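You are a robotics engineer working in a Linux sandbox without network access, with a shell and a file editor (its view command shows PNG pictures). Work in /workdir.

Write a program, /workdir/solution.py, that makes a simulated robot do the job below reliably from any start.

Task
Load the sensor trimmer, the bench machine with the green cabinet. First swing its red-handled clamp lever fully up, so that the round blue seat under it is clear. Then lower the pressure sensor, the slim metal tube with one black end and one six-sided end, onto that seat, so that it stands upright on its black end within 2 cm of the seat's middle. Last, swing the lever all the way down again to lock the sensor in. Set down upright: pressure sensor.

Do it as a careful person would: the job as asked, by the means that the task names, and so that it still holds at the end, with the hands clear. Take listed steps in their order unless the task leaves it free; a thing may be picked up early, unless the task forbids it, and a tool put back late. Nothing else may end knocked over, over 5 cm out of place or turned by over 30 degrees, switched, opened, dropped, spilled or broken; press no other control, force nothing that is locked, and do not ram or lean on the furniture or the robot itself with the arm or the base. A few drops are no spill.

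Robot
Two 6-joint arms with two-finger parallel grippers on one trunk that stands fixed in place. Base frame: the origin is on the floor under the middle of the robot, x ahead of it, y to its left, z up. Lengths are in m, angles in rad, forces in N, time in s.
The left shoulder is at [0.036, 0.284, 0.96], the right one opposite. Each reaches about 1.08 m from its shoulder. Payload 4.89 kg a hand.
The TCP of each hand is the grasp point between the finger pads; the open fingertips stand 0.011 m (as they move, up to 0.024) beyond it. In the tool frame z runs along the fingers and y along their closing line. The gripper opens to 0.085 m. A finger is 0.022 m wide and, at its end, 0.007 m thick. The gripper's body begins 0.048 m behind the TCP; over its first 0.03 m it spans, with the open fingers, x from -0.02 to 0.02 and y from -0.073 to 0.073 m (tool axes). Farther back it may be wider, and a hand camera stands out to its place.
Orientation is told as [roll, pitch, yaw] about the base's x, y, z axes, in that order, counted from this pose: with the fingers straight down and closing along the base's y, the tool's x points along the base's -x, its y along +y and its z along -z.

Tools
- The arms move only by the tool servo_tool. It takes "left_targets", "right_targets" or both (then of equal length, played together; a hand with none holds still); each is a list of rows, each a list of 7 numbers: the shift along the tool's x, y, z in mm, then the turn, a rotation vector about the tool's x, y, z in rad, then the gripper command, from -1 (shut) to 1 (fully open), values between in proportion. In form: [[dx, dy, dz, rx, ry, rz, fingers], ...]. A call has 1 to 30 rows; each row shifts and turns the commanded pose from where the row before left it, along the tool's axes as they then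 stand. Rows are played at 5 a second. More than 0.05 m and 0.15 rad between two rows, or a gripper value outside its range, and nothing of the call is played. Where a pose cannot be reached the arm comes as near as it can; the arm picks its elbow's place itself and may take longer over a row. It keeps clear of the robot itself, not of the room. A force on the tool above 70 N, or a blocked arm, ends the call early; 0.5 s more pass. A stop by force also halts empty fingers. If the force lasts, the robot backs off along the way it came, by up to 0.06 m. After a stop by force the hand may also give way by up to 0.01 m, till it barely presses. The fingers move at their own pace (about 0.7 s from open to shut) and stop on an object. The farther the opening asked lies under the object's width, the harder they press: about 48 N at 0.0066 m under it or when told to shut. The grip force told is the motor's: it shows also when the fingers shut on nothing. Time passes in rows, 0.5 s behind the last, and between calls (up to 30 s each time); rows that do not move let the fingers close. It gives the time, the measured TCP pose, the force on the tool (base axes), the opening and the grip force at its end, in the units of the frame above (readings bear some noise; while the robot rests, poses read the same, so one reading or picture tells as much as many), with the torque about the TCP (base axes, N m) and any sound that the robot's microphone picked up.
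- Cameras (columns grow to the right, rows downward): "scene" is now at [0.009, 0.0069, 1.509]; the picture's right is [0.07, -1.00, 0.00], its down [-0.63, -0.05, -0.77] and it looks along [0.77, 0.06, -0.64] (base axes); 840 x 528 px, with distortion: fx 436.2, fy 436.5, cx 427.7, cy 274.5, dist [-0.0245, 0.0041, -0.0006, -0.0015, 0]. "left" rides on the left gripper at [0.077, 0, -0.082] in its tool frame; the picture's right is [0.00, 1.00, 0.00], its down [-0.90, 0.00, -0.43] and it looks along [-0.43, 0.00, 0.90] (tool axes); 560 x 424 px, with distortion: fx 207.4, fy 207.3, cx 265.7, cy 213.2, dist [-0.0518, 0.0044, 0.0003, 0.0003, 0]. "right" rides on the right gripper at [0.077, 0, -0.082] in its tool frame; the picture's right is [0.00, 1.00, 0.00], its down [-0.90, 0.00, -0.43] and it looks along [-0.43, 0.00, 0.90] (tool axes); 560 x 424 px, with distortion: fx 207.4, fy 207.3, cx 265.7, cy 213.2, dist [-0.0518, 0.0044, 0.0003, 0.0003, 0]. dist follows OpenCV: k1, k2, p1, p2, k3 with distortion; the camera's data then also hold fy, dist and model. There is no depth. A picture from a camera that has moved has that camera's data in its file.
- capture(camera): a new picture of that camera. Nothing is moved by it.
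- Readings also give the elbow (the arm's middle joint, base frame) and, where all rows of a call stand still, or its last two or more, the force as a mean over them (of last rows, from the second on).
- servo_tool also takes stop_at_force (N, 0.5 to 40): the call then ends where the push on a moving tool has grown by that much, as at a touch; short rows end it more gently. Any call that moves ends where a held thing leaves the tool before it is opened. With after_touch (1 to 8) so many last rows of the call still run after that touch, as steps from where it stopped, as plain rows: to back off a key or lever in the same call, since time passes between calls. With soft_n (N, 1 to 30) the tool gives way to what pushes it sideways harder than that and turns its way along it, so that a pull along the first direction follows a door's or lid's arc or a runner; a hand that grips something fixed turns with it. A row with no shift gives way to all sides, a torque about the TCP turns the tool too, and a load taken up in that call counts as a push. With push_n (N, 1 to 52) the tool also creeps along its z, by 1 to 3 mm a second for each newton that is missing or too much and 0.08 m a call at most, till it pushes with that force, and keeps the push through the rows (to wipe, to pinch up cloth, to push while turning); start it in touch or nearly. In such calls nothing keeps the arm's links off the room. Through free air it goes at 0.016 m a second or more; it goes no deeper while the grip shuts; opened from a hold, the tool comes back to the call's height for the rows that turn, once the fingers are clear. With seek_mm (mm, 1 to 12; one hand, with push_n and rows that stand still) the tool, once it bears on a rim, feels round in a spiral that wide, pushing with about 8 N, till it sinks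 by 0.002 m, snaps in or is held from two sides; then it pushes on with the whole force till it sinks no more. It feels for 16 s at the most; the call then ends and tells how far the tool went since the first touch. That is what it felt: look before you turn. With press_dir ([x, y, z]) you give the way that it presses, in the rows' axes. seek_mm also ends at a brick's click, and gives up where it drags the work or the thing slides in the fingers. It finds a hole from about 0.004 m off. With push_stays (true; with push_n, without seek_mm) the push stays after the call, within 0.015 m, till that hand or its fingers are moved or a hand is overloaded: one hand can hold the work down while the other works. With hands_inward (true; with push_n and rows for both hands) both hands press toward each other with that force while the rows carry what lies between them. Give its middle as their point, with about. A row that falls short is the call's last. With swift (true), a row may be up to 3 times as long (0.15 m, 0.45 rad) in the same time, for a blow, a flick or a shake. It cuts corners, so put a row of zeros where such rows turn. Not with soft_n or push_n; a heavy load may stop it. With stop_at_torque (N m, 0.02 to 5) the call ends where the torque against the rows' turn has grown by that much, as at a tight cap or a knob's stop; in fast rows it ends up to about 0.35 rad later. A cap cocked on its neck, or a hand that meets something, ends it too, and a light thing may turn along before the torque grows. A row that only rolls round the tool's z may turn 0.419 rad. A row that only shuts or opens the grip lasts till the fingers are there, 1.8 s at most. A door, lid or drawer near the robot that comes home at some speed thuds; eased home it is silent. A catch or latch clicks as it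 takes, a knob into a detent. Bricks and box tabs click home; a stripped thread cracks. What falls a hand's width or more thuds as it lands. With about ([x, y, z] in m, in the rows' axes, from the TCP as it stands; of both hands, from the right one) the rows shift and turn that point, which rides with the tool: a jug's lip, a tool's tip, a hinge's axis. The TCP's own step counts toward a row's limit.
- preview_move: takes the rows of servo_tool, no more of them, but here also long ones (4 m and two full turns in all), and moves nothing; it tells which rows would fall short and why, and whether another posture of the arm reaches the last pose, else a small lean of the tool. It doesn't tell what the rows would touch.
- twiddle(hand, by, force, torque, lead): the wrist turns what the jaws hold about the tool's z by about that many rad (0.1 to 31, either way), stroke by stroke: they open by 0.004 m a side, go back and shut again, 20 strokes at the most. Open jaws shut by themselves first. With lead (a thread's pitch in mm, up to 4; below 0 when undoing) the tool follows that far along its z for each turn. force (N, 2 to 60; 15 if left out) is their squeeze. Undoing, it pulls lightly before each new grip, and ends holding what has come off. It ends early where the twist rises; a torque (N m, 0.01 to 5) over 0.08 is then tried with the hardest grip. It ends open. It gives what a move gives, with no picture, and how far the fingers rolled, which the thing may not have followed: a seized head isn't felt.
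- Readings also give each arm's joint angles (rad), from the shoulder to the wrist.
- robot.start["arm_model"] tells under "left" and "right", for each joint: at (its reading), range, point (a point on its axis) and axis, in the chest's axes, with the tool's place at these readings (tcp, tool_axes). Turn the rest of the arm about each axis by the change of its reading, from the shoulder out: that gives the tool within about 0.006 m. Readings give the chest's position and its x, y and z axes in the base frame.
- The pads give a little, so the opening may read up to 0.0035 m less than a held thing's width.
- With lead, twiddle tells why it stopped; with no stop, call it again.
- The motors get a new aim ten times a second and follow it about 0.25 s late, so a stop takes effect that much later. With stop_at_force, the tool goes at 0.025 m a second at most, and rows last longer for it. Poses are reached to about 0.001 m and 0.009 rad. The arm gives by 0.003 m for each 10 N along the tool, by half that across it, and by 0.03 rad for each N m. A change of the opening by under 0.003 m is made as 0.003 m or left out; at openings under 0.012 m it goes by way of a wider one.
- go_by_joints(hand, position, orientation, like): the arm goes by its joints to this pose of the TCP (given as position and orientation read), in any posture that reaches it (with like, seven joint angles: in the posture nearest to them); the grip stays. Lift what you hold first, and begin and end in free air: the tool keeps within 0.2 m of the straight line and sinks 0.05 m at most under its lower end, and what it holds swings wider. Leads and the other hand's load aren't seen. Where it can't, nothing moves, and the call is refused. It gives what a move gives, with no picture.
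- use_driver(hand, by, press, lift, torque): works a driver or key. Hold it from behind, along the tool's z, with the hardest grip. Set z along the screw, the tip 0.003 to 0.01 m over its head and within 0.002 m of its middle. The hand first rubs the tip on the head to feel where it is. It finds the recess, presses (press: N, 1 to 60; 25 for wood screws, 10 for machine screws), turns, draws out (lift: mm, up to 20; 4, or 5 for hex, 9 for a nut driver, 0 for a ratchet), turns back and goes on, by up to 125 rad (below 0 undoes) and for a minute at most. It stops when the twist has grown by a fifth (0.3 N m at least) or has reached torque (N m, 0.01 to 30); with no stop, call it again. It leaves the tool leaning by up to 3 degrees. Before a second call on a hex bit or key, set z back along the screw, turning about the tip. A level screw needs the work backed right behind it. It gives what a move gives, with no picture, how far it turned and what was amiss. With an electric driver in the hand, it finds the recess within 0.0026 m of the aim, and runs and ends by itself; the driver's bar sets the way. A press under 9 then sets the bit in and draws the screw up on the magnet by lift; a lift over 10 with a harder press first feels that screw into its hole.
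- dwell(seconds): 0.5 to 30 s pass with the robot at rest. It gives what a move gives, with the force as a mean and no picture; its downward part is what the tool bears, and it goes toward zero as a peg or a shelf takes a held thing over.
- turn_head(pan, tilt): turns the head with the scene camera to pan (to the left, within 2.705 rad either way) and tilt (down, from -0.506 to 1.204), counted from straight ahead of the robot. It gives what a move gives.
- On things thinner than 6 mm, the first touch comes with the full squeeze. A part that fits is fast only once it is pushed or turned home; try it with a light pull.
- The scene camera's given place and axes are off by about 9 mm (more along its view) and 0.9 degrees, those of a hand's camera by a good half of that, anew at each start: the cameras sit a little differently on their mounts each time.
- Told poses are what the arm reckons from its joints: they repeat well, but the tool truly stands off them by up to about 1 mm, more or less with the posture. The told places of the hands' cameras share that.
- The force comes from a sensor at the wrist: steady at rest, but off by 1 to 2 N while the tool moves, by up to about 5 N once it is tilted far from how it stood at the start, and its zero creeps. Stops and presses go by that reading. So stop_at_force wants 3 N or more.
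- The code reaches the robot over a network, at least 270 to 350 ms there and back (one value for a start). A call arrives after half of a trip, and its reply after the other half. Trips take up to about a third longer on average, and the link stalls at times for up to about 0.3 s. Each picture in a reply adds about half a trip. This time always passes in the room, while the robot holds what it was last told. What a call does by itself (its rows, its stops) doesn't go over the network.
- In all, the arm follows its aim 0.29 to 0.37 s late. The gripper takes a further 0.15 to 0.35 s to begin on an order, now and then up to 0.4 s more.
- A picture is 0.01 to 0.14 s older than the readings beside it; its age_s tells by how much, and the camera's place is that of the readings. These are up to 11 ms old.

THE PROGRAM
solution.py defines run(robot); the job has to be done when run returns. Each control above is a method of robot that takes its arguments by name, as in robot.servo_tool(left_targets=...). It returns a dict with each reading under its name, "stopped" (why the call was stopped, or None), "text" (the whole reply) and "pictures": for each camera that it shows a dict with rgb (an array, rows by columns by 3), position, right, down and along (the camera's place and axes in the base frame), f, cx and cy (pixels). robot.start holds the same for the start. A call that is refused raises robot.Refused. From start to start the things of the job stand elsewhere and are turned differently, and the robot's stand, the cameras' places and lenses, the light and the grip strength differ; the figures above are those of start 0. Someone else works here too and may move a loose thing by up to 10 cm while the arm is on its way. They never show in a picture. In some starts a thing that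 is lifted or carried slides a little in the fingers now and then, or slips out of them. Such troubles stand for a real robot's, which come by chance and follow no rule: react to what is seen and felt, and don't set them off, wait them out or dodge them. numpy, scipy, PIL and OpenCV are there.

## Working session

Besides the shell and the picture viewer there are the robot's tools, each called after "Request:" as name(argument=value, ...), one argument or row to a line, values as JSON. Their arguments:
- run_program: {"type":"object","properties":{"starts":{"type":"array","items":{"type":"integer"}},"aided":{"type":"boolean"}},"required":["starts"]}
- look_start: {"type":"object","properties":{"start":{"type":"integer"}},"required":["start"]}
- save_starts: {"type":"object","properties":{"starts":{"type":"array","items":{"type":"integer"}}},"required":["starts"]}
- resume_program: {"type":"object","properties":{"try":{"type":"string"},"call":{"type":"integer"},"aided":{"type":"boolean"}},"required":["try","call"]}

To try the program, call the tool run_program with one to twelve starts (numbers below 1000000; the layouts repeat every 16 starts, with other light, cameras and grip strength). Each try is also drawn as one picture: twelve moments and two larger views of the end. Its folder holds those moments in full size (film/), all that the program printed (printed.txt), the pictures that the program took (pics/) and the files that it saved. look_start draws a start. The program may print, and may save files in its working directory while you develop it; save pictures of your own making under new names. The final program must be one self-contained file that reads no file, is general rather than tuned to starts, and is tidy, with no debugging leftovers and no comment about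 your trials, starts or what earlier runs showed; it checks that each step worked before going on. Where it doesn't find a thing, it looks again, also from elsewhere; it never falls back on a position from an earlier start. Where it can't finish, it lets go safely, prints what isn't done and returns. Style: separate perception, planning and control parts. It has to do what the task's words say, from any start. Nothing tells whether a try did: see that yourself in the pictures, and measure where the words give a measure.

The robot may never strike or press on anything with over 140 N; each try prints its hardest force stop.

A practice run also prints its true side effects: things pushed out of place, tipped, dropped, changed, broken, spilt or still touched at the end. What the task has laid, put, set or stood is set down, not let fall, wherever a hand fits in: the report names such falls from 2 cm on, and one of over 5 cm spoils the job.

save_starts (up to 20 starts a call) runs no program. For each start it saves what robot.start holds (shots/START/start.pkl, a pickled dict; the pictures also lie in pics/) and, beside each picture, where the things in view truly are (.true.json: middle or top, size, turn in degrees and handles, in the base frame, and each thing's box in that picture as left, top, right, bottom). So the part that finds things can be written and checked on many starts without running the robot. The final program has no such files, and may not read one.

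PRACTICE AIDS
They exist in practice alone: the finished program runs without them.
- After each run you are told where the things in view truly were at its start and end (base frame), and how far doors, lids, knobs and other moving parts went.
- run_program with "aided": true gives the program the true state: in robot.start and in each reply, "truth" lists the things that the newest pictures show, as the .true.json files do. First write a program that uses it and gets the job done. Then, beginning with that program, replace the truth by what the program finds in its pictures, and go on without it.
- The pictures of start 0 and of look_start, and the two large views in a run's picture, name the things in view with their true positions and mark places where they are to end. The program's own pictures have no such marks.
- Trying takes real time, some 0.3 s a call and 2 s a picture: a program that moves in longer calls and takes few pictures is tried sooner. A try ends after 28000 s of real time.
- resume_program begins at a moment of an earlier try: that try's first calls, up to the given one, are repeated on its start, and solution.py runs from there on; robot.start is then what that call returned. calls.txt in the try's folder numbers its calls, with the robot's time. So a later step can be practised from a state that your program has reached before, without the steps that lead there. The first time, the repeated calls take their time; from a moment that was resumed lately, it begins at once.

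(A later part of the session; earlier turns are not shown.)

```bash
cd /workdir/dev; ls -la . src; cat build.sh; cat src/a_model.py src/b_view.py
```

```text
.:
total 1688
drwxr-xr-x 3 agent agent    4096 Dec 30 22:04 .
drwxr-xr-x 8 agent agent    4096 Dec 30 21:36 ..
-rw-r--r-- 1 agent agent    3997 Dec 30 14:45 aided1.py
-rw-r--r-- 1 agent agent    4074 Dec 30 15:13 aided2.py
-rw-r--r-- 1 agent agent    1418 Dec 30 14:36 arm.py
-rw-r--r-- 1 agent agent    1993 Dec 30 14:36 base.py
-rwxr-xr-x 1 agent agent     171 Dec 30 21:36 build.sh
-rw-r--r-- 1 agent agent    1273 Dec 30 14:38 cam.py
-rw-r--r-- 1 agent agent 1162533 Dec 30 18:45 cand.pkl
-rw-r--r-- 1 agent agent    4985 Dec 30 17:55 collect.py
-rw-r--r-- 1 agent agent    1837 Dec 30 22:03 data.py
-rwxr-xr-x 1 agent agent     231 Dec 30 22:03 lg.sh
-rw-r--r-- 1 agent agent     172 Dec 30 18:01 lib.py
-rw-r--r-- 1 agent agent     689 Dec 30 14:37 mont.py
-rw-r--r-- 1 agent agent    2504 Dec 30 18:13 old_calib.py
-rw-r--r-- 1 agent agent  439973 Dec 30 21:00 pool.pkl
-rw-r--r-- 1 agent agent    1211 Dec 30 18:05 ref.pkl
-rw-r--r-- 1 agent agent    1211 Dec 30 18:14 ref2.pkl
-rw-r--r-- 1 agent agent    3703 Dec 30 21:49 spy.py
drwxr-xr-x 2 agent agent    4096 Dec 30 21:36 src
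-rw-r--r-- 1 agent agent     570 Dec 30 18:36 t_a.py
-rw-r--r-- 1 agent agent    1323 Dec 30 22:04 t_b.py
-rw-r--r-- 1 agent agent    1028 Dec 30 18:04 t_cal.py
-rw-r--r-- 1 agent agent     796 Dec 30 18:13 t_cal2.py
-rw-r--r-- 1 agent agent     903 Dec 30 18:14 t_cal3.py
-rw-r--r-- 1 agent agent    1138 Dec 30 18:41 t_cand.py
-rw-r--r-- 1 agent agent     995 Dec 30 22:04 t_held.py
-rw-r--r-- 1 agent agent    1015 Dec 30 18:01 t_mach.py
-rw-r--r-- 1 agent agent    1282 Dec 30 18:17 t_sens.py
-rw-r--r-- 1 agent agent    1098 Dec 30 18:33 t_v.py
-rw-r--r-- 1 agent agent    3849 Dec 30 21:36 train.py

src:
total 92
drwxr-xr-x 2 agent agent  4096 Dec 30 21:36 .
drwxr-xr-x 3 agent agent  4096 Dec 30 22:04 ..
-rw-r--r-- 1 agent agent  7134 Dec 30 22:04 a_model.py
-rw-r--r-- 1 agent agent  7927 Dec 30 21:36 b_view.py
-rw-r--r-- 1 agent agent  3464 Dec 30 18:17 c_calib.py
-rw-r--r-- 1 agent agent  5548 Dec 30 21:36 d_machine.py
-rw-r--r-- 1 agent agent   161 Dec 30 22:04 e_a.py
-rw-r--r-- 1 agent agent   259 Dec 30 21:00 e_b_weights.py
-rw-r--r-- 1 agent agent 10531 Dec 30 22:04 e_sensor.py
-rw-r--r-- 1 agent agent 14430 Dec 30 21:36 f_plan.py
-rw-r--r-- 1 agent agent  9487 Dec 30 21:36 g_control.py
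-rw-r--r-- 1 agent agent  7801 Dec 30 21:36 h_job.py
#!/bin/sh
# build.sh [extra dev files]
cd /workdir/dev; cat src/*.py "$@" > /workdir/solution.py; python3 -m py_compile /workdir/solution.py && wc -l /workdir/solution.py
"""Load the sensor trimmer: lever up, pressure sensor upright on the seat, lever down.

Parts: the things' shapes, perception, planning, control, and the job itself.
Lengths are in metres; angles are in degrees unless a name says otherwise.
"""

import itertools
from dataclasses import dataclass, replace
from functools import cached_property

import cv2
import numpy as np
from scipy.optimize import least_squares
from scipy.sparse import coo_matrix
from scipy.sparse.csgraph import connected_components
from scipy.spatial.transform import Rotation

# ----------------------------------------------------------------------------
# Shapes of the things
# ----------------------------------------------------------------------------

UP = np.array([0.0, 0.0, 1.0])

# The trimmer, in its own axes: origin in the middle of the seat's top, x toward the cabinet.
SEAT_RADIUS = 0.037
PLATE_TOP = -0.008
BENCH_TOP = -0.030
PLATE_X, PLATE_Y = (-0.166, 0.190), (-0.274, 0.082)
BENCH_X, BENCH_Y = (-0.330, 0.190), (-0.750, 0.750)
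PIVOT = np.array([0.064, 0.0, 0.101])
LEVER_OPEN = 88.0
HANDLE_SPAN = (0.093, 0.183)
HANDLE_RADIUS = 0.011
FIXTURES = np.array([                                     # boxes as (low corner, high corner)
    [[0.042, -0.040, -0.008], [0.110, 0.040, 0.120]],     # the lever's post and leads
    [[-0.012, -0.248, -0.008], [0.032, -0.204, 0.022]],   # the trim knob
    [[-0.128, -0.259, -0.008], [-0.092, -0.223, 0.008]],  # the start button
    [[0.160, -0.274, -0.008], [0.450, 0.082, 0.220]]])    # the cabinet with its switch

# The sensor's parts as (from, to, radius), along its axis from the black end.
FOOT = (0.0010, 0.0190, 0.0120)
TUBE = (0.0190, 0.0470, 0.0108)
HEXAGON = (0.0470, 0.0555, 0.0123)
SPIGOT = (0.0555, 0.0660, 0.0057)
SENSOR_LENGTH = SPIGOT[1]
SENSOR_RADIUS = FOOT[2]

# The hand, in tool axes.
CAMERA_IN_TOOL = np.array([0.077, 0.0, -0.082])
FULL_GAP = 0.085
STRAIGHT_DOWN = np.diag([-1.0, 1.0, -1.0])


class Failure(Exception):
    """A step cannot be finished."""


def unit(vectors):
    return vectors / np.maximum(np.linalg.norm(vectors, axis=-1, keepdims=True), 1e-12)


def turn(axis, degrees):
    return Rotation.from_euler(axis, degrees, degrees=True).as_matrix()


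def direction(heading, rise=0.0):
    """Unit vectors with that heading about z and that rise over the level."""
    heading, rise = np.broadcast_arrays(np.radians(heading), np.radians(rise))
    return np.stack([np.cos(rise) * np.cos(heading), np.cos(rise) * np.sin(heading), np.sin(rise)], -1)


def heading_of(vector):
    return float(np.degrees(np.arctan2(vector[1], vector[0])))


def wrapped(degrees):
    return (degrees + 180.0) % 360.0 - 180.0


def level_distance(a, b):
    return np.linalg.norm((a - b)[..., :2], axis=-1)


def angle_between(a, b):
    return float(np.degrees(np.arccos(np.clip(unit(a) @ unit(b), -1.0, 1.0))))


@dataclass(frozen=True)
class Pose:
    """A place of the TCP; the columns of `axes` are the tool's axes."""
    position: np.ndarray
    axes: np.ndarray

    @classmethod
    def leaning(cls, position, lean, yaw):
        """Fingers tipped forward by `lean` from straight down, then turned by `yaw` about the vertical."""
        return cls(np.asarray(position, float), turn("z", yaw) @ turn("y", -lean) @ STRAIGHT_DOWN)

    @classmethod
    def placing(cls, point_in_tool, position, lean, yaw):
        """The leaning pose that brings a point of the tool to that position."""
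        pose = cls.leaning(position, lean, yaw)
        return pose.shifted(-pose.axes @ point_in_tool)

    @property
    def yaw(self):
        return wrapped(heading_of(self.axes[:, 1]) - 90.0)

    @property
    def lean(self):
        return float(np.degrees(np.arctan2(self.axes[:, 2] @ direction(self.yaw), -self.axes[2, 2])))

    def shifted(self, shift):
        return Pose(self.position + shift, self.axes)

    def backed(self, distance):
        return self.shifted(-distance * self.axes[:, 2])

    def to_base(self, points):
        return self.position + points @ self.axes.T


def finger_boxes(gap):
    """Boxes (low corner, high corner) round both fingers at this opening, in tool axes."""
    inner = gap / 2
    tip = 0.011 + 0.013 * np.sqrt(max(0.0, 1 - gap / FULL_GAP))
    one = np.array([[[-0.011, inner, tip - 0.038], [0.011, inner + 0.008, tip]],
                    [[-0.014, inner, tip - 0.052], [0.014, inner + 0.026, tip - 0.038]],
                    [[-0.019, 0.8 * inner, -0.052], [0.019, inner + 0.031, tip - 0.052]],
                    [[-0.020, 0.0, -0.090], [0.020, 0.048 + 0.6 * inner, -0.050]]])
    return np.concatenate([one, np.sort(one * [1, -1, 1], axis=1)])


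def hand_boxes(gap):
    """Boxes round the fingers, the wrist, and the camera with its arm."""
    return np.concatenate([finger_boxes(gap), [[[-0.040, -0.040, -0.240], [0.040, 0.040, -0.090]],
                                               [[0.030, -0.018, -0.115], [0.100, 0.018, -0.072]]]])


def box_distances(points, boxes):
    """Distances from points to the nearest of some boxes; negative inside."""
    outside = np.maximum(boxes[:, 0] - points[..., None, :], points[..., None, :] - boxes[:, 1])
    return (np.linalg.norm(np.maximum(outside, 0), axis=-1) + np.minimum(outside.max(-1), 0)).min(-1)


def box_points(box, spacing):
    """A grid of points that fills a box."""
    lines = [np.linspace(low, high, 2 + int((high - low) / spacing)) for low, high in np.transpose(box)]
    return np.stack(np.meshgrid(*lines), -1).reshape(-1, 3)


@dataclass(frozen=True)
class Machine:
    """Where the trimmer stands, and its lever's angle."""
    seat: np.ndarray
    yaw: float
    lever: float = 0.0

    def to_base(self, points):
        return self.seat + np.asarray(points) @ turn("z", self.yaw).T

    def to_own(self, points):
        return (np.asarray(points) - self.seat) @ turn("z", self.yaw)

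    def lever_point(self, angle, radius):
        return self.to_base(PIVOT + radius * direction(180.0, angle))

    def ground(self, points):
        """Height of the bench, the plate or the seat under these points."""
        x, y, _ = np.moveaxis(self.to_own(points), -1, 0)
        on_plate = (x > PLATE_X[0]) & (x < PLATE_X[1]) & (y > PLATE_Y[0]) & (y < PLATE_Y[1])
        level = np.where(on_plate, PLATE_TOP, BENCH_TOP)
        return self.seat[2] + np.where(np.hypot(x, y) < SEAT_RADIUS, 0.0, level)


@dataclass(frozen=True)
class Sensor:
    """The middle of the black end's face, the axis from there, and how well a picture bore it out."""
    foot: np.ndarray
    axis: np.ndarray
    score: float = 0.0

    def at(self, along):
        return self.foot + along * self.axis

    def in_tool(self, pose):
        return replace(self, foot=(self.foot - pose.position) @ pose.axes, axis=self.axis @ pose.axes)

    def in_base(self, pose):
        return replace(self, foot=pose.to_base(self.foot), axis=pose.axes @ self.axis)

    @property
    def middle(self):
        return self.at(SENSOR_LENGTH / 2)

    @property
    def tilt(self):
        return angle_between(self.axis, UP)

    @property
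    def lying(self):
        return self.tilt > 45.0


# ----------------------------------------------------------------------------
# Perception
# ----------------------------------------------------------------------------

NO_MOUNT_ERROR = np.zeros(6)


class View:
    """A picture with its camera. `mount` is the camera's shift and turn (rad) off its told place."""

    def __init__(self, picture, mount=NO_MOUNT_ERROR):
        self.picture = picture
        told = np.array([picture["right"], picture["down"], picture["along"]], float).T
        self.position = np.asarray(picture["position"], float) + told @ mount[:3]
        self.axes = told @ Rotation.from_rotvec(mount[3:]).as_matrix()
        self.focal = np.array([picture["f"], picture.get("fy", picture["f"])], float)
        self.centre = np.array([picture["cx"], picture["cy"]], float)
        self.dist = np.asarray(picture.get("dist", np.zeros(5)), float)
        self.rgb = np.asarray(picture["rgb"], np.uint8)
        self.hidden = np.zeros(self.rgb.shape[:2], np.uint8)
        self._layers = {}

    def hide_fingers(self, pose, gap):
        """Marks the part of the picture that the hand's own fingers cover."""
        for box in finger_boxes(gap):
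            pixels = self.project(pose.to_base(box_points(box, 0.006)))
            pixels = pixels[pixels[:, 1] > 0]
            cv2.fillConvexPoly(self.hidden, cv2.convexHull(np.round(pixels).astype(np.int32)), 1)
        return self

    def project(self, points):
        """Pixels of points; far outside the picture for those behind or beside the camera."""
        local = (points - self.position) @ self.axes
        depth = np.maximum(local[..., 2], 1e-6)
        x, y = local[..., 0] / depth, local[..., 1] / depth
        r2 = x * x + y * y
        k1, k2, p1, p2, k3 = self.dist
        radial = 1 + r2 * (k1 + r2 * (k2 + r2 * k3))
        bent = np.stack([x * radial + 2 * p1 * x * y + p2 * (r2 + 2 * x * x),
                         y * radial + 2 * p2 * x * y + p1 * (r2 + 2 * y * y)], -1)
        return np.where((r2 < 6.0)[..., None], bent * self.focal + self.centre, -1e3)

    def camera_rays(self, pixels):
        """Unit rays through pixels, in the camera's axes."""
        matrix = np.array([[self.focal[0], 0, self.centre[0]], [0, self.focal[1], self.centre[1]], [0, 0, 1]])
        flat = cv2.undistortPointsIter(np.asarray(pixels, float).reshape(-1, 1, 2), matrix, self.dist,
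                                       None, None, (cv2.TERM_CRITERIA_COUNT, 20, 0))[:, 0]
        return unit(np.c_[flat, np.ones(len(flat))])

    def rays(self, pixels):
        return self.camera_rays(pixels) @ self.axes.T

    def shows(self, pixels):
        """Which pixels lie in the picture and are not covered by the fingers."""
        whole = np.round(pixels).astype(int)
        held = np.clip(whole, 2, np.array(self.hidden.shape[::-1]) - 3)
        return np.all(whole == held, -1) & (self.hidden[held[..., 1], held[..., 0]] == 0)

    @cached_property
    def balanced(self):
        """The picture, lightly smoothed, with its colour cast taken out."""
        rgb = cv2.GaussianBlur(self.rgb.astype(np.float32), (0, 0), 0.6)
        some = rgb[::4, ::4].reshape(-1, 3)
        greys = some[(np.ptp(some, axis=1) < 0.25 * some.max(1)) & (some.min(1) > 50) & (some.max(1) < 240)]
        cast = np.median(greys / greys.mean(1, keepdims=True), 0) if len(greys) > 100 else np.ones(3)
        return (rgb / cast).astype(np.float32)

    def layer(self, name, blur=0.7):
        """The picture as colours, as brightness, or as the amount of one colour, smoothed."""
        if (name, blur) not in self._layers:
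            rgb = self.balanced
            red, green, blue = cv2.split(rgb)
            level = cv2.max(cv2.max(red, green), blue) + 30.0
            image = {"colour": lambda: rgb / 255.0,
                     "brightness": lambda: (red + green + blue) / 765.0 + 0.04,
                     "red": lambda: np.clip((red - np.maximum(green, blue)) / level / 0.35, 0, 1),
                     "blue": lambda: np.clip(((blue - (red + 2 * green) / 3) / level - 0.06) / 0.2, 0, 1),
                     "green": lambda: np.clip((green - (2 * red + blue) / 3) / level / 0.12, 0, 1)}[name]()
            self._layers[name, blur] = cv2.GaussianBlur(image, (0, 0), blur)
        return self._layers[name, blur]

    @cached_property
    def bare_bench(self):
        """The pixels that have the colour of the bench's green mat."""
        red, green, blue = cv2.split(self.balanced)
        amount = (green - (2 * red + blue) / 3) / (green + 30.0)
        usual = np.median(amount[amount > 0.1]) if np.any(amount > 0.1) else 1.0
        return (np.abs(amount / usual - 1) < 0.45).astype(np.uint8)

    def sees_through(self, points):
        """Which points the view looks through onto the bare bench: nothing stands there."""
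        pixels = self.project(points)
        shown = self.shows(pixels)
        column, row = np.round(pixels * shown[..., None]).astype(int).T
        return shown & (self.bare_bench[row, column] > 0)

    def read(self, name, pixels, blur=0.7):
        """A layer's values at an array of pixels, shaped (poses, samples, 2)."""
        image, pixels = self.layer(name, blur), np.ascontiguousarray(pixels, np.float32)
        return np.concatenate([cv2.remap(image, pixels[i:i + 30000], None, cv2.INTER_LINEAR,
                                         borderMode=cv2.BORDER_REPLICATE)
                               for i in range(0, len(pixels), 30000)])


def outline(view, start, axis, length, radius, along=6, around=5):
    """Points on cylinders' outlines as the view shows them, with outward normals in the picture.

    Gives {"left", "right", "start", "end"}: (pixels, normals), each shaped (cylinders, samples, 2).
    """
    sight = view.position - start
    height = np.sum(sight * axis, -1, keepdims=True)
    across = sight - height * axis
    toward = unit(across)
    side = np.cross(axis, toward)
    graze = np.arccos(np.clip(radius / np.linalg.norm(across, axis=-1, keepdims=True), 0, 1))
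    share, sweep = (np.arange(along) + 0.5) / along, (2 * np.arange(around) + 1) / around - 1

    def rim_angles(face_seen):
        return np.where(face_seen, np.pi + sweep * (np.pi - graze), sweep * graze)

    pieces = {"left": (graze + 0 * share, share * length, None),
              "right": (-graze + 0 * share, share * length, None),
              "start": (rim_angles(height < 0), np.zeros(around), -1),
              "end": (rim_angles(height > length), np.full(around, length), 1)}
    middle = view.project(start + axis * length / 2)[:, None]
    found = {}
    for name, (angle, level, end) in pieces.items():
        radial = np.cos(angle)[..., None] * toward[:, None] + np.sin(angle)[..., None] * side[:, None]
        points = start[:, None] + level[:, None] * axis[:, None] + radius * radial
        tangent = axis[:, None] if end is None else np.cross(axis[:, None], radial)
        pixels = view.project(points)
        normals = unit(view.project(points + 1e-4 * tangent) - pixels)[..., ::-1] * [1, -1]
        normals *= np.sign(np.sum(normals * (pixels - middle), -1, keepdims=True))
        found[name] = pixels, normals
    return found


def join(pieces):
    pixels, normals = zip(*pieces)
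    return np.concatenate(pixels, 1), np.concatenate(normals, 1)


def climb(score, guess, steps, rounds):
    """Pattern search for the parameters with the best score; the steps halve `rounds` times."""
    best, steps = np.array(guess, float), np.array(steps, float)
    pattern = np.array(list(itertools.product(*[(0, -1, 1) if step else (0,) for step in steps])))
    for _ in range(rounds):
        for _ in range(8):
            values = score(best + pattern * steps)
            winner = int(np.argmax(values))
            best = best + pattern[winner] * steps
            if winner == 0:
                break
        steps = steps / 2
    return best, float(values[winner])
```

```bash
cd /workdir/dev; cat src/c_calib.py src/d_machine.py src/e_a.py src/e_b_weights.py src/e_sensor.py
```

```text
def spots_in(view):
    """Rays (camera axes) to a picture's distinctive spots, and their descriptors."""
    sift = cv2.SIFT_create(nfeatures=2500, contrastThreshold=0.012, enable_precise_upscale=True)
    points, marks = sift.detectAndCompute(cv2.cvtColor(view.rgb, cv2.COLOR_RGB2GRAY), None)
    if len(points) < 10:
        raise Failure("a hand camera shows too little")
    return view.camera_rays([point.pt for point in points]), np.sqrt(marks / marks.sum(1, keepdims=True))


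def match_spots(view_a, spots_a, view_b, spots_b):
    """Index pairs of spots that look alike and can be one point of the room (not of the hand)."""
    (rays_a, marks_a), (rays_b, marks_b) = spots_a, spots_b
    base = unit(view_b.position - view_a.position)
    room_a, room_b = rays_a @ view_a.axes.T, rays_b @ view_b.axes.T
    possible = np.abs(unit(np.cross(base, room_a)) @ room_b.T) < 0.06
    possible &= (room_a @ base)[:, None] > room_b @ base
    possible &= rays_a @ rays_b.T < np.cos(0.015)
    unlike = np.where(possible, np.sqrt(np.maximum(2 - 2 * marks_a @ marks_b.T, 0)), 9.0)
    nearest, two_best = unlike.argmin(1), np.partition(unlike, 1, axis=1)
    keep = two_best[:, 0] < np.minimum(0.8 * two_best[:, 1], 0.5)
    keep &= unlike.argmin(0)[nearest] == np.arange(len(nearest))
    return np.flatnonzero(keep), nearest[keep]


def tracks_in(views):
    """Rays (camera axes) to the same points, shaped (points, views, 3); zero where a view has none."""
    spots = [spots_in(view) for view in views]
    first = np.cumsum([0] + [len(rays) for rays, _ in spots])
    links = np.hstack([np.array(match_spots(views[i], spots[i], views[j], spots[j])) + first[[i, j], None]
                       for i, j in itertools.combinations(range(len(views)), 2)])
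    count, labels = connected_components(coo_matrix((np.ones(links.shape[1]), links), (first[-1],) * 2))
    tracks = np.zeros((count, len(views), 3))
    for i, (rays, _) in enumerate(spots):
        tracks[labels[first[i]:first[i + 1]], i] = rays
    return tracks[tracks.any(2).sum(1) >= 2]


def find_mount(pictures):
    """How a hand camera sits off its told place: the error that makes the tracks' rays meet."""
    tracks = tracks_in([View(picture) for picture in pictures])
    seen = tracks.any(2)
    spread = np.array([0.004] * 3 + [0.007] * 3)

    def misses(scaled):
        views = [View(picture, scaled * spread) for picture in pictures]
        origins = np.array([view.position for view in views])
        rays = np.einsum("vij,pvj->pvi", np.array([view.axes for view in views]), tracks)
        across = (np.eye(3) - rays[..., :, None] * rays[..., None, :]) * seen[..., None, None]
        weights = np.ones(seen.shape)
        for _ in range(2):
            weighted = across * weights[..., None, None]
            points = np.linalg.solve(weighted.sum(1) + 1e-9 * np.eye(3),
                                     np.einsum("pvij,vj->pi", weighted, origins)[..., None])[..., 0]
            sights = points[:, None] - origins
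            weights = 1 / np.maximum(np.sum(sights ** 2, -1), 1e-3)
        pixels = (unit(sights) - rays)[seen] * views[0].focal[0]
        return np.r_[pixels.ravel(), 0.2 * scaled]

    scaled = np.zeros(6)
    for tolerance in (2.0, 0.8, 0.3):
        scaled = least_squares(misses, scaled, loss="cauchy", f_scale=tolerance).x
    agreeing = np.linalg.norm(misses(scaled)[:-6].reshape(-1, 3), axis=1) < 0.7
    return scaled * spread, int(agreeing.sum())


def colour_edge(view, colour, edge, reach):
    """How clearly an outline has the colour just inside and not just outside (-1 to 1)."""
    pixels, normals = edge
    inner = view.read(colour, pixels - reach * normals, 0.6 * reach)
    outer = view.read(colour, pixels + reach * normals, 0.6 * reach)
    return np.mean((inner - outer) * view.shows(pixels), 1)


def plate_outline(view, seats, yaws):
    """Points on the plate's front and side outlines, with outward normals in the picture."""
    (near, far), (right, left) = PLATE_X, PLATE_Y
    share = np.linspace(0.05, 0.95, 10)[:, None]
    ends = np.array([[[near, left], [far, left]], [[near, right], [near, left]], [[far, right], [near, right]]])
    flat = np.concatenate([start + share * (end - start) for start, end in ends])
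    runs = np.repeat(unit(ends[:, 1] - ends[:, 0]), len(share), 0)
    plane = np.stack([direction(yaws), direction(yaws + 90.0)], 1)
    points, runs = seats[:, None] + flat @ plane, runs @ plane
    face_seen = np.sum((view.position - points) * np.cross(UP, runs), -1, keepdims=True) > 0
    points = points + np.where(face_seen, BENCH_TOP, PLATE_TOP) * UP
    pixels = view.project(points)
    return pixels, unit(view.project(points + 1e-4 * runs) - pixels)[..., ::-1] * [1, -1]


def machine_scores(view, poses, reach):
    """Scores of the blue seat, the red handle and the plate, for rows of (x, y, z, yaw, lever angle)."""
    seats, yaws, levers = poses[:, :3], poses[:, 3], poses[:, 4]
    upright = np.tile(UP, (len(poses), 1))
    disc = outline(view, seats - 0.005 * UP, upright, 0.005, SEAT_RADIUS, around=16)
    axis = direction(yaws + 180.0, levers)
    start = seats + PIVOT[0] * direction(yaws) + PIVOT[2] * UP + HANDLE_SPAN[0] * axis
    handle = outline(view, start, axis, HANDLE_SPAN[1] - HANDLE_SPAN[0], HANDLE_RADIUS, along=10, around=7)
    return np.stack([colour_edge(view, "blue", join([disc["start"], disc["end"]]), reach),
                     colour_edge(view, "red", join(handle.values()), reach),
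                     -colour_edge(view, "green", plate_outline(view, seats, yaws), reach)], -1)


def fit_machine(views, guess, stages):
    """The trimmer's pose that best fits the views; stages are (reach in px, first steps)."""
    pose = np.r_[guess.seat, guess.yaw, guess.lever]
    for reach, steps in stages:
        def score(poses):
            return np.mean([machine_scores(view, poses, reach)[:, :2].mean(1) for view in views], 0)
        pose, value = climb(score, pose, steps, 4)
    return Machine(pose[:3], pose[3], pose[4]), value


def lever_angle(view, machine):
    """The lever's angle as the view shows it."""
    angles = np.arange(-4.0, LEVER_OPEN + 5.0, 0.25)
    poses = np.c_[np.tile([*machine.seat, machine.yaw], (len(angles), 1)), angles]
    scores = machine_scores(view, poses, 2.0)[:, 1]
    if scores.max() < 0.25:
        raise Failure("the lever's handle is not to be seen")
    return float(angles[np.argmax(scores)])


def cabinet_green(view, machine):
    """How green the place is where this machine's cabinet would be."""
    y, z = np.meshgrid(np.linspace(-0.10, 0.05, 5), np.linspace(0.03, 0.15, 4))
    front = machine.to_base(np.stack([np.full(y.size, PLATE_X[1]), y.ravel(), z.ravel()], -1))
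    return float(view.read("green", view.project(front)[None]).mean())


def slide_machine(view, guess):
    """Fit to one picture, stepping across and along the line of sight."""
    sight = unit(guess.seat - view.position)
    side = unit(np.cross(sight, UP))
    frame = np.array([side, np.cross(sight, side), sight])

    def poses(rows):
        return np.c_[guess.seat + rows[:, :3] @ frame, guess.yaw + rows[:, 3], np.full(len(rows), guess.lever)]

    row = np.zeros(4)
    for reach, steps in ((3.0, [0.006, 0.006, 0.03, 3]), (1.5, [0.002, 0.002, 0.01, 1])):
        row, _ = climb(lambda rows: machine_scores(view, poses(rows), reach).mean(1), row, steps, 3)
    pose = poses(row[None])
    return Machine(pose[0, :3], *pose[0, 3:]), float(machine_scores(view, pose, 2.0).min())


def blue_blobs(view):
    """Middles (px) and distances of the blue patches that could be the seat."""
    blobs = []
    for threshold in (0.7, 0.35):
        mask = cv2.morphologyEx((view.layer("blue") > threshold).astype(np.uint8), cv2.MORPH_CLOSE, np.ones((5, 5)))
        for left, top, width, height, area in cv2.connectedComponentsWithStats(mask)[2][1:]:
            middle = np.array([left + (width - 1) / 2, top + (height - 1) / 2])
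            distance = view.focal[0] * 2 * SEAT_RADIUS / max(width, height)
            known = any(np.linalg.norm(middle - other) < 2.0 for other, _ in blobs)
            if area > 0.25 * width * height and 0.2 < distance < 2.0 and not known:
                blobs.append((middle, distance))
    return blobs


def spot_machine(view):
    """The trimmer anywhere in one picture: blue disc, red handle, grey plate and green cabinet."""
    found = []
    for middle, distance in blue_blobs(view):
        ray = view.rays([middle])[0]
        poses = np.array([[*(view.position + ray * distance * scale), yaw, lever]
                          for scale in np.arange(0.6, 1.4, 0.025) for yaw in range(-60, 61, 4)
                          for lever in (0.0, LEVER_OPEN)])
        pose = poses[np.argmax(machine_scores(view, poses, 4.0).sum(1))]
        guess = Machine(pose[:3], *pose[3:])
        if cabinet_green(view, guess) > 0.5:
            found.append(slide_machine(view, guess))
    return max(found, key=lambda entry: entry[1], default=(None, 0.0))


SIGHT_RANGE = 0.50
POSSIBLE, LIKELY, CERTAIN = -2.0, 1.0, 5.0   # log odds
HELD_WEIGHTS = np.array([0.7, 0.7, 0.0, 0.0, 1.0, 1.0, 0.0, 1.0, 1.0, 1.0, 1.0, 1.0])
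STANDING_WEIGHTS = np.array([0.0, 2.1, 4.9, 1.3, 3.8, 2.2, 4.0, 4.1, 0.0, 0.8, 1.0, 4.5, 1.0, 0.9, -8.6, -0.2, -2.7, -1.5, -12.4])
LYING_WEIGHTS = np.array([2.8, 1.5, 3.5, 8.0, 4.2, 5.3, 1.2, 7.7, 0.0, 1.0, 5.9, -4.7, 6.5, 0.2, -7.9, -0.3, -4.2, 0.4, -22.5])
class SensorSigns:
    """What a picture shows at many supposed poses of the sensor."""

    def __init__(self, view, feet, axes, slack=1.0):
        self.view, self.feet, self.axes = view, feet, axes
        size = view.focal[0] * SENSOR_RADIUS / np.linalg.norm(feet - view.position, axis=-1)
        self.reach = slack * (0.9 + 0.05 * size)[:, None, None]
        self.side = unit(np.cross(axes, view.position - feet))
        self.toward = np.cross(self.side, axes)

    def pixels(self, levels, radius, angles):
        """Pixels of points along the axis and round it; the angle 0 faces the camera."""
        level, angle = (grid.reshape(-1, 1) for grid in np.meshgrid(levels, np.radians(angles)))
        radial = np.cos(angle) * self.toward[:, None] + np.sin(angle) * self.side[:, None]
        return self.view.project(self.feet[:, None] + level * self.axes[:, None] + radius * radial)

    def light(self, pixels):
        return np.log(self.view.read("brightness", pixels))

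    def colour(self, pixels):
        return self.view.read("colour", pixels)

    def darker_inside(self, edge):
        pixels, normals = edge
        step = self.light(pixels + self.reach * normals) - self.light(pixels - self.reach * normals)
        return np.mean(np.tanh(step / 0.7) * self.view.shows(pixels), 1)

    def differs(self, edge):
        pixels, normals = edge
        step = contrast(self.colour(pixels + self.reach * normals), self.colour(pixels - self.reach * normals))
        return np.mean(step * self.view.shows(pixels), 1)

    def edges(self):
        """How clearly each stretch of the outline shows."""
        foot, tube, hexagon, spigot = (
            outline(self.view, self.feet + low * self.axes, self.axes, high - low, radius, along=count)
            for (low, high, radius), count in ((FOOT, 4), (TUBE, 5), (HEXAGON, 2), (SPIGOT, 2)))
        collar = self.pixels([TUBE[0]], TUBE[2], [-45, -22, 0, 22, 45])
        upward = unit(self.pixels([TUBE[1]], TUBE[2], [-45, -22, 0, 22, 45]) - collar)
        return np.stack([self.darker_inside(foot["left"]), self.darker_inside(foot["right"]),
                         self.differs(tube["left"]), self.differs(tube["right"]),
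                         self.darker_inside(foot["start"]), self.darker_inside((collar, upward)),
                         self.differs(join([hexagon["left"], hexagon["right"]])),
                         self.differs(join([spigot["left"], spigot["right"], spigot["end"]]))], -1)

    def bands(self):
        """How clearly the bands across an upright sensor show from near: two bright tops and a seam."""
        def lighter(a, b):
            return np.mean(np.tanh((self.light(a) - self.light(b)) / 0.7), 1)

        cap = self.pixels([SPIGOT[1]], 0.004, [-90, 0, 90])
        return np.stack([lighter(cap, self.pixels([SPIGOT[1] + 0.002], SPIGOT[2], [-135, 180, 135])),
                         lighter(cap, self.pixels([SPIGOT[1] - 0.003], SPIGOT[2], [-40, 0, 40])),
                         lighter(self.pixels([HEXAGON[1]], 0.0095, [-75, -50, 50, 75]),
                                 self.pixels([HEXAGON[1] - 0.003], HEXAGON[2], [-55, -35, 35, 55])),
                         lighter(self.pixels([TUBE[1] - 0.003], TUBE[2], [-25, 0, 25]),
                                 self.pixels([TUBE[1]], HEXAGON[2], [-25, 0, 25]))], -1)

    def cues(self):
        """The outline's signs and those of the faces and of the ground round them, each within -1 to 1."""
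        edges = self.edges()
        foot = self.colour(self.pixels([0.005, 0.012], FOOT[2], [-35, 0, 35]))
        tube = self.colour(self.pixels([0.025, 0.033, 0.041], TUBE[2], [-35, 0, 35]))
        head = self.colour(np.concatenate([self.pixels([HEXAGON[1]], 0.009, [-90, -45, 0, 45, 90]),
                                           self.pixels([SPIGOT[1] - 0.001], 0.002, [-90, 0, 90])], 1))
        flanks = [self.colour(self.pixels([0.010, 0.025, 0.040], 0.019, [angle])) for angle in (-90, 90)]
        ground = np.median(np.concatenate(flanks, 1), 1, keepdims=True)
        below = self.colour(self.pixels([-0.010], FOOT[2], [-35, 0, 35]))
        beyond = self.colour(self.pixels([0.070], 0.018, [-90, -135, 180, 135, 90]))

        def brighter(a, b):
            return np.tanh(np.log((a + 0.04) / (b + 0.04)))

        def grey(colours):
            return 1 - np.tanh(np.mean(np.ptp(colours, axis=-1) / (colours.max(-1) + 0.1), 1) / 0.25)

        foot_level, ground_level = foot.mean(-1).max(1), ground.mean((1, 2))
        streaks = tube.reshape(len(tube), 3, 3, 3)
        return np.c_[edges[:, :2].min(1), edges[:, :2].max(1), edges[:, 2:4].min(1), edges[:, 2:4].max(1),
                     edges[:, 4:],
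                     brighter(ground_level, foot_level), brighter(tube.mean((1, 2)), foot_level),
                     brighter(head.mean((1, 2)), ground_level), brighter(head.mean((1, 2)), tube.mean((1, 2))),
                     grey(foot), grey(head), contrast(streaks[:, :, 1:], streaks[:, :, :-1]).mean((1, 2)),
                     contrast(*flanks).mean(1), contrast(below, ground).mean(1), contrast(beyond, ground).mean(1)]


def contrast(a, b):
    """How unlike two colours are (0 to 1)."""
    return np.tanh(np.linalg.norm(a - b, axis=-1) / (np.maximum(a.max(-1), b.max(-1)) + 0.1) / 0.4)


def resting(machine, rows, lying):
    """Feet and axes for rows of (x, y, heading), where x and y are the middle of the black part."""
    axes = direction(rows[:, 2], 0.0 if lying else 90.0)
    feet = np.c_[rows[:, :2], np.zeros(len(rows))] - axes * FOOT[1] / 2
    feet[:, 2] = machine.ground(feet + axes * SENSOR_LENGTH / 2) + (SENSOR_RADIUS if lying else 0.0)
    return feet, axes


def in_good_view(view, places, lying):
    """Which places the view shows near enough, and from a side that tells the sensor's shape."""
    sight = view.position - places
    distance = np.linalg.norm(sight, axis=-1)
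    slant = np.degrees(np.arccos(sight[..., 2] / distance))
    low, high = (0.0, 55.0) if lying else (20.0, 82.0)
    return view.shows(view.project(places)) & (distance < SIGHT_RANGE) & (slant >= low) & (slant < high)


def dark_places(view, machine, lying):
    """Places on the bench or the trimmer where the picture has something darker than what is round it."""
    grid = np.meshgrid(np.arange(*BENCH_X, 0.003), np.arange(*BENCH_Y, 0.003), [0.0])
    places = machine.to_base(np.stack(grid, -1).reshape(-1, 3))
    places[:, 2] = machine.ground(places) + 0.010
    places = places[in_good_view(view, places, lying)]
    places = places[box_distances(machine.to_own(places), FIXTURES) > 0.004]
    if not len(places):
        return places, np.zeros(0)
    sight = unit(places - view.position)[:, None]
    side = unit(np.cross(sight, UP))
    circle = direction(np.arange(0, 360, 30))
    ring = circle[:, :1] * side + circle[:, 1:2] * np.cross(sight, side)
    inner = view.read("brightness", view.project(places[:, None] + 0.005 * ring[:, ::3])).mean(1)
    outer = np.sort(view.read("brightness", view.project(places[:, None] + 0.021 * ring)), 1)
    darkness = np.log(outer[:, 2:9].mean(1) / inner)
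    return places[darkness > 0.15], darkness[darkness > 0.15]


def sensor_odds(view, feet, axes, lying, slack=1.0):
    """Log odds that the view shows the sensor at these poses."""
    weights = LYING_WEIGHTS if lying else STANDING_WEIGHTS
    return SensorSigns(view, feet, axes, slack).cues() @ weights[:-1] + weights[-1]


def fit_resting(view, machine, guess):
    """The sensor at rest near the guess, with the odds that it really is there."""
    lying = guess.lying
    row = np.r_[guess.at(FOOT[1] / 2)[:2], heading_of(guess.axis) if lying else 0.0]
    for slack, step, rounds in ((1.6, 0.002, 1), (1.0, 0.001, 3)):
        row, _ = climb(lambda rows: SensorSigns(view, *resting(machine, rows, lying), slack).edges().sum(1),
                       row, [step, step, 2000 * step * lying], rounds)
    feet, axes = resting(machine, row[None], lying)
    return Sensor(feet[0], axes[0], float(sensor_odds(view, feet, axes, lying)[0]))


def resting_candidates(view, machine, lying, count=4):
    """Possible poses of the sensor in one way of resting."""
    places, darkness = dark_places(view, machine, lying)
    places = places[np.argsort(-darkness)[:2500 if lying else 8000]]
    rows = np.array([[x, y, heading] for x, y, _ in places for heading in range(0, 360, 15 if lying else 360)])
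    odds = np.concatenate([[]] + [sensor_odds(view, *resting(machine, rows[i:i + 4000], lying), lying, 1.6)
                                  for i in range(0, len(rows), 4000)])
    found = []
    while len(found) < count and len(rows):
        row = rows[np.argmax(odds)]
        feet, axes = resting(machine, row[None], lying)
        found.append(fit_resting(view, machine, Sensor(feet[0], axes[0])))
        apart = level_distance(rows, row) > 0.012
        rows, odds = rows[apart], odds[apart]
    return found


def find_sensor(view, machine):
    """The likeliest pose of the sensor at rest anywhere in the view, or None."""
    found = resting_candidates(view, machine, lying=False)
    if not any(sensor.score > CERTAIN for sensor in found):
        found += resting_candidates(view, machine, lying=True)
    return max((sensor for sensor in found if sensor.score > POSSIBLE), key=lambda sensor: sensor.score, default=None)


def fit_held(view, pose, held):
    """Where the sensor sits between the fingers now; `held` (tool axes) is where it sat before."""
    along = held.axis
    across = np.cross([0.0, 1.0, 0.0], along)

    def poses(rows):
        tilt = np.radians(rows[:, 3:])
        axes = np.cos(tilt) * along + np.sin(tilt) * across
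        middles = held.middle + rows[:, :3] @ np.array([along, across, [0.0, 1.0, 0.0]])
        return middles - axes * SENSOR_LENGTH / 2, axes

    def score(rows, slack):
        feet, axes = poses(rows)
        signs = SensorSigns(view, pose.to_base(feet), axes @ pose.axes.T, slack)
        return np.c_[signs.edges(), signs.bands()] @ HELD_WEIGHTS

    rows = np.array(list(itertools.product(np.arange(-0.036, 0.021, 0.002), np.arange(-0.021, 0.022, 0.003),
                                           [0.0], np.arange(-30.0, 31.0, 5.0))))
    starts = [np.zeros(4), *rows[np.argsort(-score(rows, 1.6))[:3]]]
    row, value = max((climb(lambda tried: score(tried, 1.0), start, [0.001, 0.002, 0.001, 2.0], 3)
                      for start in starts), key=lambda result: result[1])
    feet, axes = poses(row[None])
    return Sensor(feet[0], axes[0], value)
```

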